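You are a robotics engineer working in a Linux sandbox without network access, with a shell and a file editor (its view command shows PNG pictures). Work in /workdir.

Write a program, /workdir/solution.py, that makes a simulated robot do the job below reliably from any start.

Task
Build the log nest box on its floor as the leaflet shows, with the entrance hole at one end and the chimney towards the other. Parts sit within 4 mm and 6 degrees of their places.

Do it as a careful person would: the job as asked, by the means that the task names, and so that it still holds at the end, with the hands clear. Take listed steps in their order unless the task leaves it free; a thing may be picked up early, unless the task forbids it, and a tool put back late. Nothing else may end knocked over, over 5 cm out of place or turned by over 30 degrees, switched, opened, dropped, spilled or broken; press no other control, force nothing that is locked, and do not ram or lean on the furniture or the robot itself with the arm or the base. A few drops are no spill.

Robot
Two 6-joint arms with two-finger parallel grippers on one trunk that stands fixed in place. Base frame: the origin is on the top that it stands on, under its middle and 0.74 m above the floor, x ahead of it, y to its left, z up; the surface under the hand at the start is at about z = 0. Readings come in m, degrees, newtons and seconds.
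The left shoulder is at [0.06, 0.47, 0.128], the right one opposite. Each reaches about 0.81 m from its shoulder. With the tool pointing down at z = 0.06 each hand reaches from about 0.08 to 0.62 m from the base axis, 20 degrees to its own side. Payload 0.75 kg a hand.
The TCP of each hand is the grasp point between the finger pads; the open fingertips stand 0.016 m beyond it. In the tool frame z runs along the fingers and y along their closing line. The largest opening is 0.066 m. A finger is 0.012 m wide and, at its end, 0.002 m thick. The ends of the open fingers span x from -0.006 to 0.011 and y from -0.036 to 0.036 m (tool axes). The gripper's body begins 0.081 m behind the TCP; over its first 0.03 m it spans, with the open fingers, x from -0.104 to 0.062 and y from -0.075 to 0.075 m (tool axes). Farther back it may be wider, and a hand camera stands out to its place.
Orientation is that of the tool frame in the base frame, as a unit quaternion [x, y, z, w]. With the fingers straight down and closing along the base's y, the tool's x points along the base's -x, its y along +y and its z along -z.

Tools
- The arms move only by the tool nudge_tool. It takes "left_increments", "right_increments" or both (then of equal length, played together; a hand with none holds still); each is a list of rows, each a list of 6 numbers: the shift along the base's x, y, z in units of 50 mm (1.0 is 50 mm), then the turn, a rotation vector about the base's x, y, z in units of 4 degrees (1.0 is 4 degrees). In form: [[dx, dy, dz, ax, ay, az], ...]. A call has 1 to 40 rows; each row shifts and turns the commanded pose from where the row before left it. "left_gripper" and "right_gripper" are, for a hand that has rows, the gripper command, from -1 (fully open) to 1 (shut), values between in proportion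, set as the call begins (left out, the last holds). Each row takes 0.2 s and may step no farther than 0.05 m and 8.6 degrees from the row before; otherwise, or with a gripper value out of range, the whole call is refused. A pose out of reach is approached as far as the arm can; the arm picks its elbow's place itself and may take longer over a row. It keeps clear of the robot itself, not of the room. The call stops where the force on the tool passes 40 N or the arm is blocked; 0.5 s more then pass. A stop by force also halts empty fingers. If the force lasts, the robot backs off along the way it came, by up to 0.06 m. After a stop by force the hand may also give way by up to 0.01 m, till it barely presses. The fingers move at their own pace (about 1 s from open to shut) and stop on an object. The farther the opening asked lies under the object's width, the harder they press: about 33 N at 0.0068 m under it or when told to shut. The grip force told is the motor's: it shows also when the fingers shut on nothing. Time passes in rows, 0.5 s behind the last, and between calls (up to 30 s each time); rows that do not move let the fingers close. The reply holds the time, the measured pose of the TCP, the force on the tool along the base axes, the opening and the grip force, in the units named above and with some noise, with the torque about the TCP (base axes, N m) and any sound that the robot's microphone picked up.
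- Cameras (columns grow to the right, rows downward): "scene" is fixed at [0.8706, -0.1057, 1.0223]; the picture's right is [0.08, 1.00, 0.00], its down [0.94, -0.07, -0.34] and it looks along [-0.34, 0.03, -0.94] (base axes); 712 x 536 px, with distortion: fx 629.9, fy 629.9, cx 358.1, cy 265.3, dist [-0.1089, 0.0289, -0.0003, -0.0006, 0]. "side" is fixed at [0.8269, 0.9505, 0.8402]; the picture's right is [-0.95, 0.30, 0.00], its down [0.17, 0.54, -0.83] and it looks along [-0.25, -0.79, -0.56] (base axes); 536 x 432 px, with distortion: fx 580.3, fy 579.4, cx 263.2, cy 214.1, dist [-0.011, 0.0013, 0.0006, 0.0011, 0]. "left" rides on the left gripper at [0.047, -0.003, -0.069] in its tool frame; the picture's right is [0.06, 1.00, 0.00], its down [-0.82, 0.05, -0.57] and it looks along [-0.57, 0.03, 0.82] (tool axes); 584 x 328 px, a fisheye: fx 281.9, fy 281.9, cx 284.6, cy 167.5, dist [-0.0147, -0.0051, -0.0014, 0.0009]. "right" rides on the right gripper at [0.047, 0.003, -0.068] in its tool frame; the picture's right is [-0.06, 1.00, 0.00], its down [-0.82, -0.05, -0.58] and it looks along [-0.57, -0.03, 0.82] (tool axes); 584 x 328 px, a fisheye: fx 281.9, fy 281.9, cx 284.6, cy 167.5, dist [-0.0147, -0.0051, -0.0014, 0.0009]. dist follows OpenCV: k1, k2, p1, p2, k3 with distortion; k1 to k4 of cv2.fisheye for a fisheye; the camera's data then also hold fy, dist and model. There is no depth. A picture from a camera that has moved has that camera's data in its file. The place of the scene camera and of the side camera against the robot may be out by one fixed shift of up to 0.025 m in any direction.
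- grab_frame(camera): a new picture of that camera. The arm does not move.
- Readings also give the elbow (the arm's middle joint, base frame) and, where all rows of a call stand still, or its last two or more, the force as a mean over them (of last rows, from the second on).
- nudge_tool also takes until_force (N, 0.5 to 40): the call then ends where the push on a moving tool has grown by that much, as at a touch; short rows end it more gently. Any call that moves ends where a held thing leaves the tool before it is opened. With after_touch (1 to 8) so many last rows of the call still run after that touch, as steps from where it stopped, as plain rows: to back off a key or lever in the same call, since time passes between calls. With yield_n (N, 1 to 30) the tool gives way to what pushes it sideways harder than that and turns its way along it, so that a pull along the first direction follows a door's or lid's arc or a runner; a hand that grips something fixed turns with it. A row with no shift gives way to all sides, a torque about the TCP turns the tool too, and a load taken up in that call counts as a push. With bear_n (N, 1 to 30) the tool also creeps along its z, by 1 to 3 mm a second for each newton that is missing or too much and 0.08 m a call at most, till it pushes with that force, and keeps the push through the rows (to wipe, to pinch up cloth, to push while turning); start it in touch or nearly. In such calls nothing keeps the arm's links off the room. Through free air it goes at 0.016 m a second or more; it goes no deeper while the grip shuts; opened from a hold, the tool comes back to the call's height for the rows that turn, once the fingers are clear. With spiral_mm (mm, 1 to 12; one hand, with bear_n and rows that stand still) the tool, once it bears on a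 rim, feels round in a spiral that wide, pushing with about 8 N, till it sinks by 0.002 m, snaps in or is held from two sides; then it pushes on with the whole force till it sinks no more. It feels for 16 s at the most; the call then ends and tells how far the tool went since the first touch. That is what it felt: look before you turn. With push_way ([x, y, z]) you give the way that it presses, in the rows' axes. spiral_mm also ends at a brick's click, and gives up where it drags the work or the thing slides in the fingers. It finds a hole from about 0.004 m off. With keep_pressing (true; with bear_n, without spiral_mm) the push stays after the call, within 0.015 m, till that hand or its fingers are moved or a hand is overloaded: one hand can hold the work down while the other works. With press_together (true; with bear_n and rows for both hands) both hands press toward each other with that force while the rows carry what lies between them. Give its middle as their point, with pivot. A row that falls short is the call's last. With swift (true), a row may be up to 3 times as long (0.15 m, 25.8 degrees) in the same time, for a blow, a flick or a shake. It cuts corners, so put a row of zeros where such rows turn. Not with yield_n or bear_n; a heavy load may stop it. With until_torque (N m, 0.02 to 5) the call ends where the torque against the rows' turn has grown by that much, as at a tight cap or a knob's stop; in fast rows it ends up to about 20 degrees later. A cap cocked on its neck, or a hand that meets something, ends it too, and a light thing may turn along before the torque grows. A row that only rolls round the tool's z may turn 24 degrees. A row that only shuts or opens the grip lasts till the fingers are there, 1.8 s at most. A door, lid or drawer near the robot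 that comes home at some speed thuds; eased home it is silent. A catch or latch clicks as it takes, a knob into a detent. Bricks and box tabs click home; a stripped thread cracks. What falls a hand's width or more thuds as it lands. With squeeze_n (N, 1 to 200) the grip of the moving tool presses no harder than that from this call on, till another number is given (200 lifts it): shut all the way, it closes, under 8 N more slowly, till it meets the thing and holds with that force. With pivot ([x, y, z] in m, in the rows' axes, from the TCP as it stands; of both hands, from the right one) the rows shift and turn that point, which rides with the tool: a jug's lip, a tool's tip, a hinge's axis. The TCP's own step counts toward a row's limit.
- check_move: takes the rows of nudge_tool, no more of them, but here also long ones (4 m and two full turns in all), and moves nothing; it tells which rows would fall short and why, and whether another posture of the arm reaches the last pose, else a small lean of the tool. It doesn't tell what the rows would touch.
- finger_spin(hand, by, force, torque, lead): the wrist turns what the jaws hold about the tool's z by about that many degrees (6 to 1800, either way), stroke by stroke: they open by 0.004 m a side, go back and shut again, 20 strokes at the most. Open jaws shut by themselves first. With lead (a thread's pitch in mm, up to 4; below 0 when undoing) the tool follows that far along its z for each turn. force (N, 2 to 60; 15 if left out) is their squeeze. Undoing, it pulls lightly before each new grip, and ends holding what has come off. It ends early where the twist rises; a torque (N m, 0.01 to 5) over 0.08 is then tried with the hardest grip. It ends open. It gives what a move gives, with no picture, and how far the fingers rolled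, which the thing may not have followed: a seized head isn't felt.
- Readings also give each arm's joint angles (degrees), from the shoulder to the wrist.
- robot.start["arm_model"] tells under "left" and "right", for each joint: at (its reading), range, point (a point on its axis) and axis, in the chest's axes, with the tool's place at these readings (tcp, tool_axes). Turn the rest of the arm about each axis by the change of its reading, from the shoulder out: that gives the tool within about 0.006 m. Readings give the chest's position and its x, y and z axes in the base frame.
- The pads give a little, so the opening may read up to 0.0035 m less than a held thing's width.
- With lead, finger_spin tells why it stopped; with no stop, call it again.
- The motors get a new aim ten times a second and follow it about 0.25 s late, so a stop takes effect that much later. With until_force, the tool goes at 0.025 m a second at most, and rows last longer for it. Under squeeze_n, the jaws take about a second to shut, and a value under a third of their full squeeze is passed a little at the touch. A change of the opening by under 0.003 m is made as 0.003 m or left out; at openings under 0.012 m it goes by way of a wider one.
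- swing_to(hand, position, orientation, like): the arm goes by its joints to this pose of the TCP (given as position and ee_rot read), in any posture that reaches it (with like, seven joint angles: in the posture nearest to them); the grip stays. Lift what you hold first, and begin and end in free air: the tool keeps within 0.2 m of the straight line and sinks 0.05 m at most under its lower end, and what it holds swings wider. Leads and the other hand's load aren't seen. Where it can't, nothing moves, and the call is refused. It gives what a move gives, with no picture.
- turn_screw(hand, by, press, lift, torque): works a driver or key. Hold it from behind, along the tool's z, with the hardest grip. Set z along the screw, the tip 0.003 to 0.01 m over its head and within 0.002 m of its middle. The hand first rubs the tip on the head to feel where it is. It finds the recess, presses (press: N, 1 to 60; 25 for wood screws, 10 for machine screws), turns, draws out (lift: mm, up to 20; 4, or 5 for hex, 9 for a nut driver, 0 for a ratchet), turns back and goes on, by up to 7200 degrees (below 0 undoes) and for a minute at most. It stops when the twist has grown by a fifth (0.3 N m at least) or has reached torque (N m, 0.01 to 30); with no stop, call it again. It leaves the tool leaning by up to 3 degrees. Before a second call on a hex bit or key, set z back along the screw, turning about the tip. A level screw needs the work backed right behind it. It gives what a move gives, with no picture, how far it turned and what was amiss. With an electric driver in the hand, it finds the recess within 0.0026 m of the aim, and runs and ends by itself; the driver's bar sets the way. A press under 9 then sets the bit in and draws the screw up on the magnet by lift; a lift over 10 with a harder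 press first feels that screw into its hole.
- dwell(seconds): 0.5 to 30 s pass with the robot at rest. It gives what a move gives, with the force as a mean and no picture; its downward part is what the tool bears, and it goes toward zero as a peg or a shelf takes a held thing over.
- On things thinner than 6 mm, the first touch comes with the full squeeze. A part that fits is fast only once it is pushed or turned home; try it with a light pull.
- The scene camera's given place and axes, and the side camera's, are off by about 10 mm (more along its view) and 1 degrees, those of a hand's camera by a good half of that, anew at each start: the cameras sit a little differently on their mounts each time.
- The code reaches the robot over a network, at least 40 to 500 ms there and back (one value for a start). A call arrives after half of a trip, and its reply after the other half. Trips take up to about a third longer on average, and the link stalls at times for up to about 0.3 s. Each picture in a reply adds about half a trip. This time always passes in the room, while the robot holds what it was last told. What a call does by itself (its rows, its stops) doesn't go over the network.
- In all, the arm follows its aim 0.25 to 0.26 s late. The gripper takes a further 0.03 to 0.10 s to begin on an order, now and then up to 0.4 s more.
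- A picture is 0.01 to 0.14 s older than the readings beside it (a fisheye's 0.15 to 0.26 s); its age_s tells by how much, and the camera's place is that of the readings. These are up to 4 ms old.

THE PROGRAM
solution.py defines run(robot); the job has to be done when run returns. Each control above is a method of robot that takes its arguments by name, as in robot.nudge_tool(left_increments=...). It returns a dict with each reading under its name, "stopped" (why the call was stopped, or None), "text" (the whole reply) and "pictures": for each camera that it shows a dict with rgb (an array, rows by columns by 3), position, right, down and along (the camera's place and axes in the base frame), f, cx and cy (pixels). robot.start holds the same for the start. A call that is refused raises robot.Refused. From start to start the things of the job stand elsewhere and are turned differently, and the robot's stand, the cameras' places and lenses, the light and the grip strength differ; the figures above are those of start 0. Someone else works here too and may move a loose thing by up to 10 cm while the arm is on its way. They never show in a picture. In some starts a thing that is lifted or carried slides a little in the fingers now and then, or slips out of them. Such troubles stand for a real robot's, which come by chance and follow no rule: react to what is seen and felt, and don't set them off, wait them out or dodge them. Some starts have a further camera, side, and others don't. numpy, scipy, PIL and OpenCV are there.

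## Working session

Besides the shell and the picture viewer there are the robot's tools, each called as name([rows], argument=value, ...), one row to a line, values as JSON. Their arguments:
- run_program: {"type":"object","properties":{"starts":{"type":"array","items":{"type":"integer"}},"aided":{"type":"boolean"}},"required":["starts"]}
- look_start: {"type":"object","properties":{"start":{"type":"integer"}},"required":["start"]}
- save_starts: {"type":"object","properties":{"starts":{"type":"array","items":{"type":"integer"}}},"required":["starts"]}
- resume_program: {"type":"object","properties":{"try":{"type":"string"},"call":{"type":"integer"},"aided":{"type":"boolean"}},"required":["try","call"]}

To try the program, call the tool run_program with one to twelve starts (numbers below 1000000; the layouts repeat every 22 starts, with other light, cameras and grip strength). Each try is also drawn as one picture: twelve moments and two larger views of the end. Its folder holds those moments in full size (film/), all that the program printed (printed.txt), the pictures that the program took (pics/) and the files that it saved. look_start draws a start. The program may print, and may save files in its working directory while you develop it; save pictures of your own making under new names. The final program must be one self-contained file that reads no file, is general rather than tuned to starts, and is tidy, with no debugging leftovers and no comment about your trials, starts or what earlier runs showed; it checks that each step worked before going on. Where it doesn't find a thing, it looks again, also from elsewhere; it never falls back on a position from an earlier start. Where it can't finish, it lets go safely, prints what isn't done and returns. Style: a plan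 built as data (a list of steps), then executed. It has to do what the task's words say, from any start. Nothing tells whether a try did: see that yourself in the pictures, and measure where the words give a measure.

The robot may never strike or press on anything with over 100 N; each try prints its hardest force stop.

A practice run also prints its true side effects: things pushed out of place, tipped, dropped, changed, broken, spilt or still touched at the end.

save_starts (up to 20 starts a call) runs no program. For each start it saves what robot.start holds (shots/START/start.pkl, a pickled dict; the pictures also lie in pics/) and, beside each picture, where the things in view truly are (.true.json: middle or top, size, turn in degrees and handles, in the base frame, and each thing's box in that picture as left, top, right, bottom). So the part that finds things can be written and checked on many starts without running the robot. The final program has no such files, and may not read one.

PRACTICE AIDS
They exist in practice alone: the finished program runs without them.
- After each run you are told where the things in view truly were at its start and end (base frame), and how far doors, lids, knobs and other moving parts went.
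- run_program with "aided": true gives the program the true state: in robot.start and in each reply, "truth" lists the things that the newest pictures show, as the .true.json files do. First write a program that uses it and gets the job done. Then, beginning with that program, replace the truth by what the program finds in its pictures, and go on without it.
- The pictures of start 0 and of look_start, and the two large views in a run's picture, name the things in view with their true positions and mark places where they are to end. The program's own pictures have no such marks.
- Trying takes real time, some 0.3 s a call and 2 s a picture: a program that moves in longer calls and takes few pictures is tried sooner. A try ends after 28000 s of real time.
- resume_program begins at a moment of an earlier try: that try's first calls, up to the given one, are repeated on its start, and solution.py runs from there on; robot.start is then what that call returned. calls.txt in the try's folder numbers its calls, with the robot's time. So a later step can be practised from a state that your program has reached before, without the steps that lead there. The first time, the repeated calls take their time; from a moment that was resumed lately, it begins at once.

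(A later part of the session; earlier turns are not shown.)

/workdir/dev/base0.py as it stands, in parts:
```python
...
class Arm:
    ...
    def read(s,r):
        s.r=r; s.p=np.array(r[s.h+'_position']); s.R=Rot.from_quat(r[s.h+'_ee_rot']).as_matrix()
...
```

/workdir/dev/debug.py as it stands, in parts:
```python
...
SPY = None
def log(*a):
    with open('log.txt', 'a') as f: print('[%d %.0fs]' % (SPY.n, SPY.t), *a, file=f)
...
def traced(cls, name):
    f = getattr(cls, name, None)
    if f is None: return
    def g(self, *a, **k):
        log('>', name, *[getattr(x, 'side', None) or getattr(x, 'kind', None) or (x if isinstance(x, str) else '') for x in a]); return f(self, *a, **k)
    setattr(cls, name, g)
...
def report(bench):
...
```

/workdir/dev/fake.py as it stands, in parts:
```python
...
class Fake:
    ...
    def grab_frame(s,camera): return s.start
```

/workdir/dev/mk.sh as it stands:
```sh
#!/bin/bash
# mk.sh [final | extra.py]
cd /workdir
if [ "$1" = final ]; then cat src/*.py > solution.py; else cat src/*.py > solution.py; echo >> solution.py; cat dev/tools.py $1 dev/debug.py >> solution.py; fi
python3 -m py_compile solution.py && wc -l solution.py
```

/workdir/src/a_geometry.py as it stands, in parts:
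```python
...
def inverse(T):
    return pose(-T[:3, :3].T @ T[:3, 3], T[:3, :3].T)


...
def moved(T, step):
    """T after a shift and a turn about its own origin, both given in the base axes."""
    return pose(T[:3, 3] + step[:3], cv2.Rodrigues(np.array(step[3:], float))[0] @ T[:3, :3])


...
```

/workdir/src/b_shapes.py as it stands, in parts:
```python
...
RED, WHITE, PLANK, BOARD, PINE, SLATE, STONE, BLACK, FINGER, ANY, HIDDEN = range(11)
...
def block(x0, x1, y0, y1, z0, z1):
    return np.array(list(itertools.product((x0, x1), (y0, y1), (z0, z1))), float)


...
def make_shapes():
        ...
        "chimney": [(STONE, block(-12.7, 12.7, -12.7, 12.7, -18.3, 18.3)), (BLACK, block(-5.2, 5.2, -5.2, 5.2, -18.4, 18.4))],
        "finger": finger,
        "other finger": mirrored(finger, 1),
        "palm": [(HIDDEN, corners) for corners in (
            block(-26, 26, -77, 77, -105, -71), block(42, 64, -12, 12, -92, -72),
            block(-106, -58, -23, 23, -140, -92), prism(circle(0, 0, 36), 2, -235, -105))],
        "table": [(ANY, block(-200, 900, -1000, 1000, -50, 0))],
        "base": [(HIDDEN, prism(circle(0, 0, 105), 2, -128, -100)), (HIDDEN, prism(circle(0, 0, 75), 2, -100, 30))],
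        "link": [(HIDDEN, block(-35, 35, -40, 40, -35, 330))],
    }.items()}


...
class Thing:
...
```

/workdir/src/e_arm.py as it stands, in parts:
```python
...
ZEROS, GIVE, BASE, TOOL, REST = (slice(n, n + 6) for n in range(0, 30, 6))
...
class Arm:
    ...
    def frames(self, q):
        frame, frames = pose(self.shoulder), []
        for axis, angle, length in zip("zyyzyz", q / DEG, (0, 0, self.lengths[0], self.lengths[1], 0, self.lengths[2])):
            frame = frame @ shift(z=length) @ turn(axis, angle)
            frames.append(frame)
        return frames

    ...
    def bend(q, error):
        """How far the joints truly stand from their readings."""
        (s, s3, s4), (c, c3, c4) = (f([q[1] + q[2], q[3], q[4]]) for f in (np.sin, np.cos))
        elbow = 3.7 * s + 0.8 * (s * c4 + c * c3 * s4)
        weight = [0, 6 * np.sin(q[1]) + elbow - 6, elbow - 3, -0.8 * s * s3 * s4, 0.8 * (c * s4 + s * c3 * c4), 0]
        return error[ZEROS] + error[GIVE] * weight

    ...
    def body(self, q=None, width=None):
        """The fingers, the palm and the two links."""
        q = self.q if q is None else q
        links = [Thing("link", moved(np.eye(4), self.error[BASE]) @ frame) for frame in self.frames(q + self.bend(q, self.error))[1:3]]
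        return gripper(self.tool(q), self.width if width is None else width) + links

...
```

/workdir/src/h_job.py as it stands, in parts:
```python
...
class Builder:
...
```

```bash
cd /workdir; cat dev/fake.py dev/u8.py dev/debug.py dev/tools.py dev/lib.py dev/replay.py dev/u9.py
```

```text
# kinematic stand-in for planner tests: no pictures
exec(open('/workdir/dev/lib.py').read())
class Fake:
    class Refused(Exception): pass
    def __init__(s,n):
        s.start=pickle.load(open(f'/workdir/shots/{n}/start.pkl','rb')); s.r=dict(s.start); s.n=0; s.t=0
        s.T={h:pose(s.r[h+'_position'],Rotation.from_quat(s.r[h+'_ee_rot']).as_matrix()) for h in('left','right')}
    def nudge_tool(s,**k):
        s.n+=1
        for h in s.T:
            for row in k.get(h+'_increments',[]):
                row=np.array(row); assert np.linalg.norm(row[:3])<=1 and np.linalg.norm(row[3:])*4<=8.6; s.T[h]=moved(s.T[h],row*np.repeat([.05,4*DEG],3)); s.t+=.2
            s.r[h+'_position']=s.T[h][:3,3]; s.r[h+'_ee_rot']=Rotation.from_matrix(s.T[h][:3,:3]).as_quat()
            if h+'_gripper' in k: s.r[h+'_width']=.033*(1-k[h+'_gripper'])
        s.t+=.5
        return s.r
    def grab_frame(s,camera): return s.start
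# dry run of the planner with perfect perception
exec(open('/workdir/dev/fake.py').read())
import traceback
def dry(n,verbose):
    r=Fake(n); B=Builder(r); b=B.bench
    for a in b.arms: a.sag*=0; a.play*=0; a.aim=a.q; a.learn_drag=lambda *k:None
    def survey():
        b.first_sight()
        tr=truth_things(json.load(open(f'shots/{n}/pics/000_scene.true.json'))['things']); f=[t for t in tr if t.kind=='floor'][0]; d=f.T[:3,3]-b.the('floor').T[:3,3]
        keep=[t for t in b.things if t.kind in('board','leaflet','roof','chimney')]
        for t in keep: t.T=shift(d[0],d[1])@t.T
        for t in tr:
            if 'gable' in t.kind: t.kind='plain gable'
        b.things=keep+tr; b.album=[View(r.start['pictures']['scene'],b.balance['scene']),View(r.start['pictures']['left'])]; b.album[0].T=shift(d[0],d[1])@b.fixed['scene']
        for arm in b.arms: arm.move(arm.raised(arm.q, 80 * MM), b.parked(arm), opening=FULL_WIDTH)
    b.survey=survey; b.glance=lambda:None
    class S(dict):
        def __missing__(s,k): return Support(100,90,None)
    b.look=lambda *a:S()
    so=Arm.set_opening
    tk=B.take; out=[]
    def take(arm,thing,g,op):
        arm.set_opening=lambda w,**k:so(arm,w or g.thickness-.002); p=apply(g.T,PINCH); z=g.T[:3,2]
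        out.append('%s%s(%d,%d) o%d l%d c%d w%d'%(arm.side[0].upper(),thing.kind[:3],*thing.T[:2,3]*1e3,p[0]*1e3,round(np.arctan2(z[0],-z[2])/DEG),round(np.arcsin(z[1])/DEG),op*1e3)); tk(arm,thing,g,op)
    B.take=take
    B.lower=lambda arm,T:arm.move(arm.joints_for(T@inverse(arm.grip)))
    t=time.time()
    try:
        B.prepare()
        for st in PLAN:
            t1=time.time(); ok=B.carry_out(st)
            if verbose: print(st.stage,ok,out,'%.1fs'%(time.time()-t1),r.n,int(r.t)); out.clear()
            if not ok: print('FAILED',st.stage); break
    except Trouble as e: print('TROUBLE',st.stage,e,out[-2:],traceback.extract_tb(e.__traceback__)[-2].line)
    print(n,'takes',len(out),'cpu %.0f'%(time.time()-t),'sim',int(r.t)); return B
for n in sys.argv[1:]: B=dry(int(n),len(sys.argv)==2)


# ================================================================ development only
import pickle, time, traceback, os
np.set_printoptions(linewidth=220, suppress=True, precision=1)
TRUTH = {}
class Spy:
    def __init__(s, robot):
        s.robot, s.start, s.Refused, s.n, s.tape, s.t = robot, robot.start, robot.Refused, 0, [], 0
        s.truth = robot.start.get('truth')
    def __getattr__(s, name):
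        def call(**k):
            r = getattr(s.robot, name)(**k); s.n += 1; s.t = r.get('time', s.t)
            if r.get('truth'): s.truth = r['truth']
            q = {a: b for a, b in r.items() if a != 'text'}
            if q.get('pictures'): q['pictures'] = {c: {**p, 'rgb': None} for c, p in q['pictures'].items()}
            s.tape.append((name, k, q))
            if r.get('stopped'): log('STOPPED', r['stopped'], r['text'][:300])
            return r
        return call
SPY = None
def log(*a):
    with open('log.txt', 'a') as f: print('[%d %.0fs]' % (SPY.n, SPY.t), *a, file=f)
_adjust = Bench.adjust
def adjust(self, views):
    pred = {a: v.T for a, v in views.items()}; grips = {a: a.grip for a in views if a.load}; old = {t: t.T for t in self.things}
    t = time.process_time(); sup = _adjust(self, views)
    s = ''
    for a, v in views.items():
        s += ' %s %d/%d d%s' % (a.side[0], sup[v].found, sup[v].expected, six(gap(v.T @ inverse(a.mount), pred[a] @ inverse(a.mount))))
        if a in grips: s += ' load %d/%d g%s' % (sup[a.load].found, sup[a.load].expected, six(gap(a.grip, grips[a])))
    for th in self.things:
        if sup[th].poor: s += ' POOR %s %d/%d' % (th.kind, sup[th].found, sup[th].expected)
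        elif not self.holder(th) and distance(th.T, old[th])[0] > .003: s += ' MOVED %s %s' % (th.kind, six(gap(th.T, old[th])))
    log('look', s, '%.1fs' % (time.process_time() - t))
    os.makedirs('ov', exist_ok=True); k = len(os.listdir('ov'))
    cv2.imwrite('ov/%04d_%02d.jpg' % (SPY.n, k % 100), np.hstack([overlay(v, self.things, 1.)[::-1, ::-1] for v in views.values()]))
    return sup
Bench.adjust = adjust
_move = Arm.move
def move(self, *goals, **k):
    q0 = self.q; _move(self, *goals, **k)
    log('  move', self.side[0], len(goals), np.array2string((goals[-1] - q0) / DEG, precision=1), 'err', np.array2string((self.q - goals[-1]) / DEG, precision=2))
Arm.move = move
def traced(cls, name):
    f = getattr(cls, name, None)
    if f is None: return
    def g(self, *a, **k):
        log('>', name, *[getattr(x, 'side', None) or getattr(x, 'kind', None) or (x if isinstance(x, str) else '') for x in a]); return f(self, *a, **k)
    setattr(cls, name, g)
for n in 'lose glance calibrate park'.split(): traced(Bench, n)
def report(bench):
    if not SPY.truth: return
    tr = truth_things(SPY.truth); f = bench.the('floor'); tf = [t for t in tr if t.kind == 'floor']
    if not tf: return
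    F = min((tf[0].T, tf[0].T @ turn('z', 180)), key=lambda T: distance(T, f.T)[1])
    for t in tr:
        c = [x for x in bench.things if x.kind[-3:] == t.kind[-3:]]
        if not c: continue
        rel = inverse(F) @ t.T; x = min(c, key=lambda x: np.linalg.norm((inverse(f.T) @ x.T - rel)[:3, 3])); e = inverse(f.T) @ x.T
        log('   truth', t.kind, rel[:3, 3] * 1e3, t.raw['tilt'], 'est err', six(min((gap(e @ turn('z', a), rel) for a in (0, 180)), key=lambda g: abs(g[5]))))
_run = run
def run(robot):
    global SPY
    SPY = Spy(robot)
    try: _run(SPY)
    except Exception: print(traceback.format_exc()[-900:]); log(traceback.format_exc())
    pickle.dump((robot.start, SPY.tape), open('tape.pkl', 'wb'))
KIND={'nest box floor':'floor','notched log':'log'}
def truth_things(lst):
    out=[]
    for t in lst:
        k=KIND.get(t['name'],t['name'])
        if k not in SHAPES: continue
        T=pose(t['centre'])@turn('z',t['yaw']+(90 if k in('floor','ridge pole') else 0))
        if k=='floor': T=T@shift(z=-.015)
        if 'gable' in k: T[2,3]=t['foot_top_z'][0]
        out.append(Thing(k,T)); out[-1].raw=t
    return out
def overlay(view,things,scale=1.5,reach=2,gamma=.7,blind=None):
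    im=(255*np.clip(view.image[...,::-1]/255,0,1)**gamma).astype(np.uint8); im=cv2.resize(im,None,fx=scale,fy=scale,interpolation=cv2.INTER_CUBIC)
    if things:
        L=view.outline(things,3,None,*([blind] if blind else [])); o,t=view.measure(L,reach)
        for p,a,b in zip(L.pixel,o,t): cv2.circle(im,tuple(np.round(((p+.5)*scale-.5)*16).astype(int)),10,(0,255,0) if b>0 and abs(a)<1.2 else (255,255,0) if b>0 else (255,0,255),-1,cv2.LINE_AA,4)
    return im
def tile(ims,nc,path='/workdir/v/a.png'):
    h=max(i.shape[0] for i in ims); w=max(i.shape[1] for i in ims); ims=[np.pad(i,((0,h-i.shape[0]),(0,w-i.shape[1]),(0,0))) for i in ims]
    while len(ims)%nc: ims.append(ims[0]*0)
    cv2.imwrite(path,np.vstack([np.hstack(ims[i:i+nc]) for i in range(0,len(ims),nc)]))
def six(g): return g*([1e3]*3+[1/DEG]*3)
import glob,pickle,json,sys,time
for f in sorted(glob.glob('/workdir/src/*.py')): exec(compile(open(f).read(),f,'exec'))
exec(open('/workdir/dev/tools.py').read())
np.set_printoptions(linewidth=220,suppress=True,precision=2)
exec(open('/workdir/dev/lib.py').read())
class End(BaseException): pass
class Replay:
    class Refused(Exception): pass
    def __init__(s,d,stop=1e9):
        s.d=d; s.start,s.tape=pickle.load(open(d+'/tape.pkl','rb')); s.n=0; s.stop=stop; s.files=sorted((f for f in glob.glob(d+'/pics/*.png') if '/000_' not in f),key=lambda f:int(f.split('/')[-1].split('_')[0])); s.k=0
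    def __getattr__(s,name):
        def call(**k):
            if s.n>=min(len(s.tape),s.stop): raise End()
            n,k0,r=s.tape[s.n]; s.n+=1
            if n!=name or k.get('camera')!=k0.get('camera'): raise End(f'diverged at {s.n}: {n} {name}')
            r=dict(r)
            if r.get('pictures'): r['pictures']={c:{**p,'rgb':cv2.imread(s.files[s.k])[...,::-1]} for c,p in r['pictures'].items()}; s.k+=1
            return r
        return call
exec(open('/workdir/dev/replay.py').read())
def wire(im,v,T,pts,sc,col):
    h=ConvexHull(pts)
    for f,(tri,nb) in enumerate(zip(h.simplices,h.neighbors)):
        for k,o in enumerate(nb):
            if o>f and h.equations[f,:3]@h.equations[o,:3]<.999:
                a,b=pts[np.delete(tri,k)]; P=v.pixels(apply(T,np.linspace(a,b,8)*MM)); cv2.polylines(im,[np.int32((P+.5)*sc)],False,col,1,cv2.LINE_AA)
ims=[]
for n in (0,20):
    r=Replay(f'runs/008_start{n}'); b=Bench(r); q0=[a.q for a in b.arms]
    try: b.survey()
    except BaseException as e: print(repr(e))
    for cam in('scene','side'):
        if cam not in r.start['pictures']: continue
        p=r.start['pictures'][cam]; v=View(p,white_balance(p['rgb'])); T0=v.T; search([v],b.things,v,spread(25,1.2),20000); fit([v],b.things,[Tie(v,T0,spread(25,1.2))],(6,4,3,2,2))
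        sc=2; im=overlay(v,[b.the('leaflet')],sc,gamma=.55)
        for a,q in zip(b.arms,q0):
            L=a.body(q)[3:]
            exec(open('dev/links.py').read())
            for pts in UP: wire(im,v,L[0].T,pts,sc,(0,255,255))
            for pts in FORE: wire(im,v,L[1].T,pts,sc,(255,255,0))
        ims.append(im)
pickle.dump(ims,open('/tmp/ims.pkl','wb')); print([i.shape for i in ims])
tile([ims[0][:330,200:1300],ims[1][:620,350:],ims[2][:620,600:]],2)
```

View /workdir/start0/pics/000_scene.png

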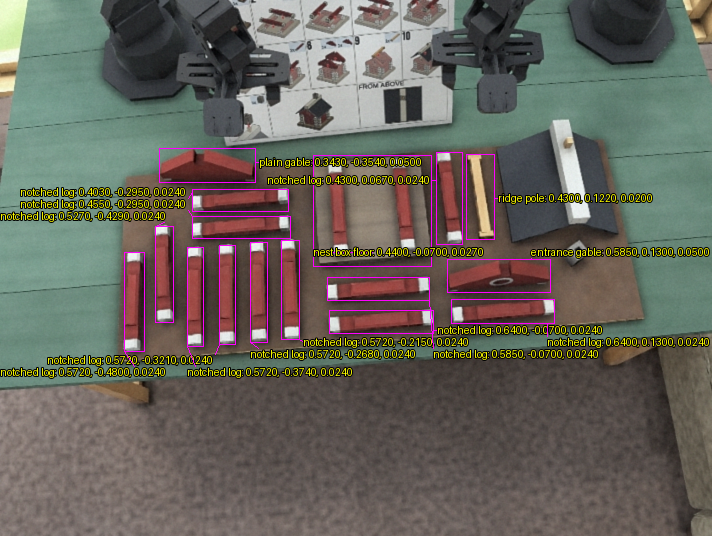

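```bash
cd /workdir; python3 - <<'E'
import re
s=open('src/b_shapes.py').read()
s=s.replace('''        "link": [(HIDDEN, block(-35, 35, -40, 40, -35, 330))],
''','''        "upper arm": [(HIDDEN, np.vstack([block(-22, 22, -25, 25, -20, 0), block(-80, 22, -25, 25, 285, 325)])),
                      (HIDDEN, block(-50, 25, -48, 48, 270, 330))],
        "forearm": [(HIDDEN, block(-22, 22, -28, 28, 0, 320)), (HIDDEN, block(-30, 30, -40, 40, 160, 320))],
''')
open('src/b_shapes.py','w').write(s)
s=open('src/e_arm.py').read()
s=s.replace('''        links = [Thing("link", moved(np.eye(4), self.error[BASE]) @ frame) for frame in self.frames(q + self.bend(q, self.error))[1:3]]
''','''        base, frames = moved(np.eye(4), self.error[BASE]), self.frames(q + self.bend(q, self.error))
        links = [Thing("upper arm", base @ frames[1]), Thing("forearm", base @ frames[2])]
''')
open('src/e_arm.py','w').write(s)
s=open('dev/debug.py').read()
s=s.replace('''_run = run
''','''for n in 'take set_in put_down let_go lower watch fetch deliver'.split(): traced(Builder, n)
_carry = Builder.carry_out
def carry_out(self, step):
    log('=== STEP', step.stage, step.kind, step.place[:3, 3] * 1e3); t = time.process_time()
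    ok = _carry(self, step); log('=== END', ok, 'cpu %.0f' % (time.process_time() - t))
    if SPY.truth:
        SPY.grab_frame(camera='scene'); report(self.bench)
    return ok
Builder.carry_out = carry_out
_run = run
''')
s=s.replace('''        rel = inverse(F) @ t.T; x''','''        rel = inverse(F) @ t.T
        if np.abs(rel[:2, 3]).max() > .075: continue
        x''')
open('dev/debug.py','w').write(s)
E
time python3 dev/u8.py 0; dev/mk.sh
```

```text
2 True ['Llog(430,67) o32 l-40 c0 w46'] 1.9s 13 36
2 True ['Rlog(585,-70) o-16 l40 c0 w46'] 0.8s 24 53
3 True ['Rlog(572,-215) o0 l-10 c0 w46'] 0.7s 34 71
3 True ['Rlog(640,-70) o-32 l51 c-8 w46', 'Llog(330,8) o16 l-40 c0 w46'] 3.3s 54 123
4 True ['Rlog(455,-295) o0 l20 c0 w39'] 0.9s 65 140
4 True ['Rlog(403,-295) o0 l-10 c0 w39'] 1.2s 76 165
5 True ['Rlog(572,-268) o0 l0 c0 w46'] 0.7s 87 187
TROUBLE 5 the left arm finds no free way ['Rlog(572,-321) o16 l-20 c0 w46', 'Llog(329,-59) o-16 l50 c0 w46'] bench.travel(arm, arm.raised(arm.joints_for(thing.T @ grasp.T), 55 * MM), opening)
0 takes 2 cpu 20 sim 208
1705 solution.py
real	0m20.607s
user	0m25.325s
sys	0m0.128s
```

run_program(starts=[0,1], aided=true)

```text
start 0: the program ran to its end; ended at 555 s after 443 calls; force stops 0; side effects: none; picture: runs/009_start0/film.png
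truly, at the start (base frame, m): nest box floor middle [0.44, -0.07, 0.027], turned 90.0 degrees; notched log middle [0.572, -0.215, 0.024], turned 180.0 degrees; notched log middle [0.572, -0.268, 0.024], turned 180.0 degrees; notched log middle [0.572, -0.321, 0.024], turned 180.0 degrees; notched log middle [0.572, -0.374, 0.024], turned 180.0 degrees; notched log middle [0.527, -0.429, 0.024], turned -177.0 degrees; notched log middle [0.572, -0.48, 0.024], turned 180.0 degrees; notched log middle [0.455, -0.295, 0.024], turned 90.0 degrees; notched log middle [0.403, -0.295, 0.024], turned 90.0 degrees; notched log middle [0.64, -0.07, 0.024], turned 90.0 degrees; notched log middle [0.585, -0.07, 0.024], turned 90.0 degrees; notched log middle [0.64, 0.13, 0.024], turned 90.0 degrees; notched log middle [0.43, 0.067, 0.024], turned 180.0 degrees; entrance gable middle [0.585, 0.13, 0.05], turned 90.0 degrees; plain gable middle [0.343, -0.354, 0.05], turned 84.0 degrees; ridge pole middle [0.43, 0.122, 0.02], turned 90.0 degrees
truly, at the end (base frame, m): nest box floor middle [0.438, -0.07, 0.027], turned 90.0 degrees; notched log middle [0.572, -0.215, 0.024], turned -180.0 degrees; notched log middle [0.572, -0.268, 0.024], turned 180.0 degrees; notched log middle [0.572, -0.321, 0.024], turned 180.0 degrees; notched log middle [0.572, -0.374, 0.024], turned 180.0 degrees; notched log middle [0.527, -0.429, 0.024], turned -177.0 degrees; notched log middle [0.572, -0.48, 0.024], turned 180.0 degrees; notched log middle [0.455, -0.295, 0.024], turned 90.0 degrees; notched log middle [0.403, -0.295, 0.024], turned 90.0 degrees; notched log middle [0.64, -0.07, 0.024], turned 90.0 degrees; notched log middle [0.381, -0.071, 0.042], turned 90.0 degrees;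 notched log middle [0.64, 0.13, 0.024], turned 90.0 degrees; notched log middle [0.493, -0.071, 0.042], turned 90.0 degrees; entrance gable middle [0.585, 0.13, 0.05], turned 90.0 degrees; plain gable middle [0.343, -0.354, 0.05], turned 84.0 degrees; ridge pole middle [0.43, 0.122, 0.02], turned 90.0 degrees

start 1: the program ran to its end; ended at 580 s after 469 calls; force stops 0; side effects: none; picture: runs/009_start1/film.png
truly, at the start (base frame, m): nest box floor middle [0.44, -0.07, 0.027], turned 90.0 degrees; notched log middle [0.572, -0.215, 0.024], turned 180.0 degrees; notched log middle [0.572, -0.268, 0.024], turned 180.0 degrees; notched log middle [0.572, -0.321, 0.024], turned 180.0 degrees; notched log middle [0.609, -0.388, 0.024], turned 177.0 degrees; notched log middle [0.572, -0.427, 0.024], turned 180.0 degrees; notched log middle [0.572, -0.48, 0.024], turned 180.0 degrees; notched log middle [0.455, -0.295, 0.024], turned 90.0 degrees; notched log middle [0.415, -0.327, 0.024], turned -91.0 degrees; notched log middle [0.64, -0.07, 0.024], turned 90.0 degrees; notched log middle [0.585, -0.07, 0.024], turned 90.0 degrees; notched log middle [0.64, 0.13, 0.024], turned 90.0 degrees; notched log middle [0.43, 0.067, 0.024], turned 180.0 degrees; entrance gable middle [0.553, 0.275, 0.05], turned -92.0 degrees; plain gable middle [0.35, -0.295, 0.05], turned 90.0 degrees; ridge pole middle [0.43, 0.122, 0.02], turned 90.0 degrees
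truly, at the end (base frame, m): nest box floor middle [0.443, -0.068, 0.027], turned 90.0 degrees; notched log middle [0.572, -0.215, 0.024], turned 180.0 degrees; notched log middle [0.572, -0.268, 0.024], turned 180.0 degrees; notched log middle [0.572, -0.321, 0.024], turned 180.0 degrees; notched log middle [0.609, -0.388, 0.024], turned 177.0 degrees; notched log middle [0.572, -0.427, 0.024], turned 180.0 degrees; notched log middle [0.572, -0.48, 0.024], turned 180.0 degrees; notched log middle [0.455, -0.295, 0.024], turned 90.0 degrees; notched log middle [0.415, -0.327, 0.024], turned -91.0 degrees; notched log middle [0.64, -0.07, 0.024], turned 90.0 degrees; notched log middle [0.387, -0.068, 0.042], turned 90.0 degrees; notched log middle [0.64, 0.13, 0.024], turned 90.0 degrees; notched log middle [0.498, -0.068, 0.042], turned 90.0 degrees; entrance gable middle [0.553, 0.275, 0.05], turned -92.0 degrees; plain gable middle [0.35, -0.295, 0.05], turned 90.0 degrees; ridge pole middle [0.43, 0.122, 0.02], turned 90.0 degrees
```

```bash
cd /workdir/runs/009_start0; cat printed.txt | tail -20; grep -n "STEP" log.txt; sed -n '/=== STEP/,$p' log.txt | head -120 | cut -c1-210
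```

```text
29:[25 80s] === STEP 2 log [-56.    0.   32.5]
219:[221 308s] === STEP 2 log [56.  -0.  32.5]
[25 80s] === STEP 2 log [-56.    0.   32.5]
[25 80s] > glance
[26 80s] > fetch log
[26 80s] > take left log  
[27 89s]   move l 2 [-103.9   40.2   -3.6   52.8  -40.9  -99.1] err [ 0.32 -0.13  0.1  -0.48 -0.48  0.14]
[28 89s] look  l 544/609 d[ 0.6  0.8 -0.6  0.   0.  -0.4] MOVED roof [-1.1 -3.   0.   0.   0.  -0.2] 0.2s
[29 91s]   move l 1 [-0.4  3.2  0.   0.4  0.6 -0.3] err [ 0.06  0.03  0.09 -0.33  0.13  0.17]
[30 92s]   move l 1 [ 0.   0.   0.   0.2 -0.3  0. ] err [-0.06  0.06 -0.09 -0.11  0.25 -0.05]
[31 93s]   move l 1 [ 0.   0.   0.   0.2  0.  -0.1] err [-0.02  0.02  0.04  0.04  0.1  -0.03]
[32 95s]   move l 1 [ 0.   0.   0.   0.  -0.2  0. ] err [ 0.01  0.01 -0.08 -0.36  0.03  0.35]
[33 95s] look  l 492/626 d[ 0.  -0.2  0.1  0.  -0.   0. ] 0.3s
[34 96s]   move l 1 [ 0.   0.   0.   0.4  0.  -0.4] err [ 0.02 -0.04 -0.02 -0.39 -0.02  0.43]
[35 98s]   move l 1 [ 0.   0.   0.   0.3  0.1 -0.3] err [ 0.    0.02  0.03 -0.14  0.35  0.02]
[36 99s]   move l 1 [ 0.   0.   0.   0.2 -0.4  0. ] err [ 0.04 -0.1   0.17  0.34 -0.56 -0.21]
[37 100s]   move l 1 [ 0.   0.   0.  -0.2  0.3  0. ] err [-0.04  0.06 -0.08  0.06 -0.15  0.04]
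[38 102s]   move l 1 [0.  2.8 0.  0.  0.  0. ] err [-0.03  0.01  0.11 -0.1  -0.1  -0.26]
[40 104s]   move l 1 [ 0.  -5.6  0.   0.   0.   0. ] err [ 0.02  0.59 -0.09 -0.27 -0.14  0.03]
[41 104s] look  l 432/542 d[ 0.1 -0.2 -0.   0.   0.1  0. ] load 108/140 g[-0.9  0.4 -0.3  0.1 -0.2 -0.5] 0.2s
[41 104s] > deliver log log
[41 104s] > set_in left log 
[41 104s] > watch left  
[42 110s]   move r 1 [ 54.5  66.5 -51.4  59.3   6.2  73.7] err [ 0.03  0.41 -0.27 -0.13  0.04  0.35]
[42 110s] > park right 
[43 116s]   move r 1 [-54.5 -66.9  51.8 -59.   -6.4 -74. ] err [ 0.12 -0.09  0.02  0.05 -0.16  0.05]
[44 121s]   move l 3 [ 22.5  24.3 -46.9 -85.4   8.6 159.4] err [ 0.1   0.4  -0.01  0.35  0.25  0.27]
[46 121s] look  l 440/499 d[ 1.   0.2  1.4 -0.  -0.2 -0.1] load 107/127 g[ 0.2 -0.  -0.1  0.4  0.  -0.4] r 78/110 d[-0.6 -0.2 -0.6  0.1  0.2  0.1] 0.3s
[47 123s]   move l 1 [ 0.   2.   0.  -1.  -0.5 -0.3] err [ 0.03 -0.14  0.08 -0.14 -0.33 -0.18]
[48 124s]   move l 1 [0.  0.  0.  0.  0.3 0.3] err [-0.01 -0.01  0.25  0.05 -0.18  0.12]
[49 125s]   move l 1 [ 0.   0.   0.  -0.1  0.   0. ] err [-0.   -0.07  0.2   0.26  0.33 -0.13]
[50 127s]   move l 1 [ 0.   0.   0.  -0.4 -0.6  0.3] err [-0.01  0.14 -0.09 -0.16  0.15  0.13]
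[52 127s] look  l 348/438 d[ 0.2  0.1 -0.9  0.   0.2 -0.1] load 81/101 g[-0.2 -0.2  0.3  0.2 -0.  -0. ] r 61/93 d[ 0.2  0.1 -0.2  0.   0.1  0. ] 0.4s
[53 129s]   move l 1 [ 0.   0.   0.   0.2 -0.2 -0.2] err [ 0.06  0.09  0.08 -0.   -0.08  0.28]
[54 130s]   move l 1 [ 0.   0.   0.  -0.3  0.   0. ] err [-0.05 -0.02  0.25  0.35 -0.17 -0.22]
[55 131s]   move l 1 [ 0.  -0.4  0.  -0.2  0.   0.1] err [ 0.04  0.45 -0.05 -0.12  0.28 -0.13]
[56 132s]   move l 1 [ 0.  -0.4  0.   0.  -0.2  0.2] err [-0.02  0.27 -0.01  0.12  0.27 -0.18]
[58 132s] look  l 329/406 d[ 0.2 -0.1 -0.3 -0.   0.1 -0. ] load 77/98 g[-0.  -0.1 -0.1 -0.4  0.   0.4] r 62/93 d[ 0.1  0.1 -0.1  0.   0.  -0. ] 0.4s
[59 134s]   move l 1 [ 0.   0.   0.   0.  -0.3 -0.2] err [ 0.02  0.09  0.11  0.15 -0.02 -0.12]
[60 136s]   move l 1 [ 0.  -0.5  0.  -0.2  0.   0.2] err [-0.01 -0.19  0.31  0.01 -0.25 -0.07]
[61 137s]   move l 1 [ 0.   0.   0.  -0.1 -0.1  0.4] err [-0.   -0.04  0.2  -0.15  0.44  0.03]
[62 138s]   move l 1 [ 0.   0.   0.   0.  -0.6  0.1] err [-0.    0.1  -0.23  0.15  0.39 -0.05]
[64 138s] look  l 363/437 d[-0.1  0.  -0.2  0.   0.1 -0. ] load 87/96 g[ 0.2  0.  -0.   0.6  0.1 -0.4] r 62/93 d[ 0.1  0.1 -0.1  0.   0.  -0. ] 0.4s
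[65 140s]   move l 1 [ 0.   0.   0.   0.  -0.3  0. ] err [-0.01  0.2  -0.42  0.15  0.46 -0.19]
[66 141s]   move l 1 [ 0.   0.   0.   0.  -0.1 -0.2] err [ 0.03 -0.06  0.26 -0.05 -0.47  0.19]
[67 142s]   move l 1 [ 0.   0.   0.  -0.1  0.3  0. ] err [ 0.   -0.07  0.21 -0.14 -0.22  0.14]
[68 144s]   move l 1 [0.  0.  0.  0.  0.  0.1] err [ 0.02  0.12 -0.19  0.29  0.2  -0.02]
[70 144s] look  l 349/448 d[ 0.5 -0.2  0.1  0.  -0.  -0.1] load 86/100 g[-0.1 -0.   0.1  0.1 -0.1 -0. ] r 63/93 d[ 0.1  0.2 -0.1  0.   0.  -0. ] 0.4s
[71 146s]   move l 1 [ 0.   0.   0.  -0.3  0.   0. ] err [ 0.02  0.12 -0.23  0.3   0.51 -0.14]
[72 147s]   move l 1 [ 0.   0.   0.  -0.3 -0.3  0. ] err [ 0.   -0.01 -0.01  0.27  0.27 -0.01]
[73 148s]   move l 1 [ 0.   0.   0.  -0.3 -0.3  0. ] err [ 0.01 -0.05  0.1  -0.37  0.07  0.19]
[74 149s]   move l 1 [ 0.   0.   0.   0.3 -0.2  0. ] err [-0.02 -0.01  0.05  0.31 -0.1  -0.1 ]
[74 149s] > lower left 
[75 151s]   move l 1 [0.  1.2 0.  0.  0.  0. ] err [-0.07 -0.31  0.25 -0.03 -0.28  0.07]
[77 151s] look  l 343/415 d[ 0.3 -0.1  1.3 -0.2 -0.1  0.1] load 80/100 g[ 0.2  0.  -0.4 -0.3  0.   0.4] r 67/94 d[ 0.2  0.  -0.2  0.   0.  -0. ] 0.4s
[77 151s] > let_go left 
[79 156s]   move l 1 [ 0.  -4.8  0.   0.   0.   0. ] err [-0.03 -0.1   0.29  0.02  0.04  0.07]
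[81 156s] look  l 549/633 d[-0.8  0.7 -1.2  0.   0.   0.1] r 66/94 d[-0.   0.1 -0.1  0.   0.  -0. ] MOVED log [-2.6  0.9 -3.7  1.3 -0.1 -0.2] 0.3s
[81 156s] > glance
[82 156s] > fetch log
[82 156s] > take right log  
[82 156s] > park left 
[83 163s]   move l 1 [ 81.8 -63.1  47.5  33.8  35.5 -61.2] err [ 0.11 -1.1   0.11 -0.1   0.29 -0.19]
[84 168s]   move r 1 [ 82.2  59.  -49.3   4.  -14.3 -55.1] err [-0.02  0.13 -0.03  0.29  0.14 -0.14]
[85 168s] look  r 450/524 d[-0.3  1.2 -1.3 -0.1  0.   0.2] 0.2s
[86 170s]   move r 1 [ 0.   2.6  0.  -0.7 -0.2  0.2] err [-0.06 -0.24  0.21 -0.06 -0.41  0.04]
[87 172s]   move r 1 [ 0.   0.   0.   0.2  0.2 -0.2] err [-0.05 -0.16  0.37  0.09  0.19 -0.27]
[88 173s]   move r 1 [ 0.   0.   0.   0.  -0.5  0.2] err [ 0.    0.1  -0.17  0.04  0.27 -0.2 ]
[89 174s]   move r 1 [ 0.   0.   0.   0.  -0.1  0.2] err [-0.   -0.04  0.11  0.    0.04 -0.2 ]
[90 174s] look  r 414/447 d[ 0.1  0.1 -0.2  0.1  0.   0. ] 0.2s
[91 176s]   move r 1 [ 0.   0.   0.  -0.3 -0.3  0.2] err [-0.09  0.39 -0.62  0.19  0.5  -0.06]
[92 177s]   move r 1 [0.  2.5 0.  0.  0.  0. ] err [-0.04  0.14  0.16 -0.23  0.18  0.17]
[93 178s]   move r 1 [ 0.  -0.2  0.   0.   0.   0. ] err [ 0.04  0.29 -0.16 -0.13  0.08  0.07]
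[95 181s]   move r 1 [ 0.  -4.9  0.   0.   0.   0. ] err [ 0.15  1.37 -0.03 -0.41  0.47  0.32]
[96 181s] look  r 342/354 d[ 0.2  0.1 -0.1  0.  -0.   0. ] load 129/134 g[ 0.1  0.   0.8 -0.1 -0.3 -0.1] 0.2s
[96 181s] > deliver log log
[96 181s] > set_in right log 
[96 181s] > watch right  
[97 188s]   move l 1 [-114.2   38.3  -20.8   41.7  -27.1  -72.4] err [-0.15  0.24  0.55 -0.37 -0.24 -0.39]
[98 189s]   move r 1 [-0.2  0.3 -1.3  0.6  0.6 -0.3] err [ 0.02  0.08  0.16 -0.07  0.27  0.12]
[100 189s] look  r 374/383 d[-0.2 -0.   0.1 -0.  -0.   0. ] load 170/179 g[ 0.2 -0.  -0.1  0.  -0.1  0. ] l 564/657 d[ 0.3  0.6  0.  -0.1  0.  -0.1] 0.4s
[101 191s]   move r 1 [ 0.   2.3  0.  -0.2 -0.7  0. ] err [-0.11  0.23  0.02 -0.34  0.26 -0.07]
[102 193s]   move r 1 [ 0.   0.   0.   0.6 -0.3 -0.1] err [ 0.   -0.04  0.01 -0.12 -0.11  0.08]
[103 194s]   move r 1 [0.  0.  0.  0.1 0.1 0. ] err [ 0.02 -0.01  0.01 -0.06  0.37  0.11]
[104 195s]   move r 1 [ 0.   0.   0.   0.  -0.4 -0.2] err [-0.    0.1  -0.16 -0.03 -0.24  0.06]
[106 195s] look  r 319/340 d[ 0.1 -0.3 -0.3  0.   0.  -0. ] load 173/183 g[-0.3 -0.  -0.  -0.1  0.3  0.1] l 512/606 d[-0.   0.3  0.1 -0.   0.  -0. ] 0.4s
[107 197s]   move r 1 [ 0.   0.   0.  -0.2  0.1 -0.1] err [-0.09  0.26 -0.43 -0.13  0.52  0.1 ]
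[108 198s]   move r 1 [ 0.   0.   0.   0.4 -0.1 -0.2] err [ 0.04  0.02 -0.08 -0.23 -0.04  0.03]
[109 199s]   move r 1 [0.  0.  0.  0.1 0.1 0. ] err [-0.03  0.1  -0.36  0.06  0.65 -0.11]
[110 201s]   move r 1 [ 0.   0.   0.   0.  -0.3  0.1] err [ 0.01 -0.1   0.16  0.01  0.03  0.03]
[112 201s] look  r 316/338 d[-0.   0.4  0.1  0.   0.   0. ] load 168/180 g[-0.1 -0.   0.   0.1  0.  -0. ] l 521/606 d[ 0.1 -0.1 -0.  -0.   0.  -0. ] 0.4s
[113 203s]   move r 1 [ 0.   0.   0.  -0.2 -0.4 -0.2] err [-0.09  0.29 -0.6  -0.06  0.34  0.06]
[114 204s]   move r 1 [ 0.   0.   0.   0.3  0.2 -0.1] err [ 0.01  0.06 -0.05  0.2  -0.16 -0.2 ]
[115 205s]   move r 1 [ 0.   0.   0.  -0.2  0.2  0.2] err [ 0.04  0.03 -0.08 -0.32  0.24  0.18]
[116 206s]   move r 1 [ 0.   0.   0.   0.2 -0.2 -0.1] err [-0.06 -0.1   0.13  0.2  -0.15 -0.03]
[118 206s] look  r 328/341 d[-0.2 -0.1 -0.2  0.   0.   0. ] load 172/184 g[ 0.2  0.  -0.  -0.  -0.1  0. ] l 522/610 d[ 0.1  0.1  0.   0.  -0.  -0. ] 0.4s
[119 208s]   move r 1 [ 0.   0.   0.  -0.2 -0.3  0. ] err [-0.09  0.16 -0.03  0.22 -0.33 -0.16]
[120 209s]   move r 1 [0.  0.  0.  0.  0.4 0. ] err [ 0.05  0.04 -0.08  0.03  0.26  0.15]
[121 211s]   move r 1 [ 0.   0.   0.  -0.1 -0.2 -0.1] err [ 0.    0.04 -0.11  0.11  0.26  0.1 ]
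[122 212s]   move r 1 [ 0.   0.   0.  -0.1 -0.2 -0.1] err [-0.03 -0.11  0.16 -0.18 -0.14 -0.15]
[124 212s] look  r 325/343 d[ 0.1  0.  -0.1  0.  -0.   0. ] load 170/181 g[-0.   0.  -0.  -0.2  0.   0.1] l 525/617 d[ 0.1  0.1 -0.2 -0.   0.  -0. ] 0.4s
[125 214s]   move r 1 [ 0.   0.   0.   0.  -0.2  0. ] err [-0.06  0.31 -0.63  0.01  0.49 -0.11]
[126 215s]   move r 1 [0.  0.  0.  0.2 0.1 0.1] err [-0.05  0.07 -0.52 -0.02  0.73  0.26]
[127 216s]   move r 1 [ 0.   0.   0.   0.1 -0.2 -0.3] err [ 0.03 -0.15  0.27  0.02 -0.21  0.18]
[128 217s]   move r 1 [ 0.   0.   0.  -0.1 -0.1 -0.2] err [ 0.02  0.01 -0.05 -0.23  0.06 -0.  ]
[128 217s] > lower right 
[129 220s]   move r 1 [0.  1.6 0.  0.  0.  0. ] err [-0.06 -0.14  0.17  0.09 -0.28 -0.04]
[131 220s] look  r 296/352 d[-0.   0.2 -0.3  0.   0.  -0. ] load 134/179 g[-0.2  0.  -0.3  0.   0.   0.1] l 499/598 d[ 0.  0.  0. -0. -0.  0.] 0.4s
[131 220s] > let_go right 
[133 223s]   move r 1 [ 0.  -5.4  0.   0.   0.   0. ] err [ 0.08  0.02 -0.32 -0.01  0.34 -0.02]
[135 223s] look  r 422/473 d[-0.1  0.2  0.1 -0.1 -0.  -0. ] l 540/655 d[ 0.1 -0.   0.2  0.   0.   0. ] 0.4s
[135 223s] > glance
[136 223s] > fetch log
[136 223s] > take right log  
[137 226s]   move r 1 [-0.2 -0.2  0.4  1.  -1.2 -0.2] err [ 0.06 -0.08 -0.02  0.06 -0.01  0.15]
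[138 226s] look  r 468/534 d[ 0.   0.2  0.1 -0.1 -0.   0. ] 0.2s
[139 228s]   move r 1 [ 0.   2.9  0.  -0.5 -0.2  0. ] err [-0.12  0.11 -0.11  0.1   0.03 -0.12]
[140 229s]   move r 1 [0.  0.  0.  0.2 0.1 0. ] err [ 0.04  0.27 -0.47 -0.12  0.02  0.2 ]
[141 230s]   move r 1 [ 0.   0.   0.   0.   0.4 -0.1] err [-0.06 -0.14  0.06  0.25 -0.05 -0.27]
[142 231s]   move r 1 [ 0.   0.   0.  -0.1  0.   0.2] err [ 0.01 -0.03 -0.2  -0.18  0.2   0.06]
[143 231s] look  r 405/433 d[-0.   0.1  0.1  0.1  0.   0. ] 0.2s
[144 233s]   move r 1 [ 0.   0.   0.  -0.2 -0.2  0. ] err [-0.07  0.22 -0.37 -0.22 -0.17  0.13]
```

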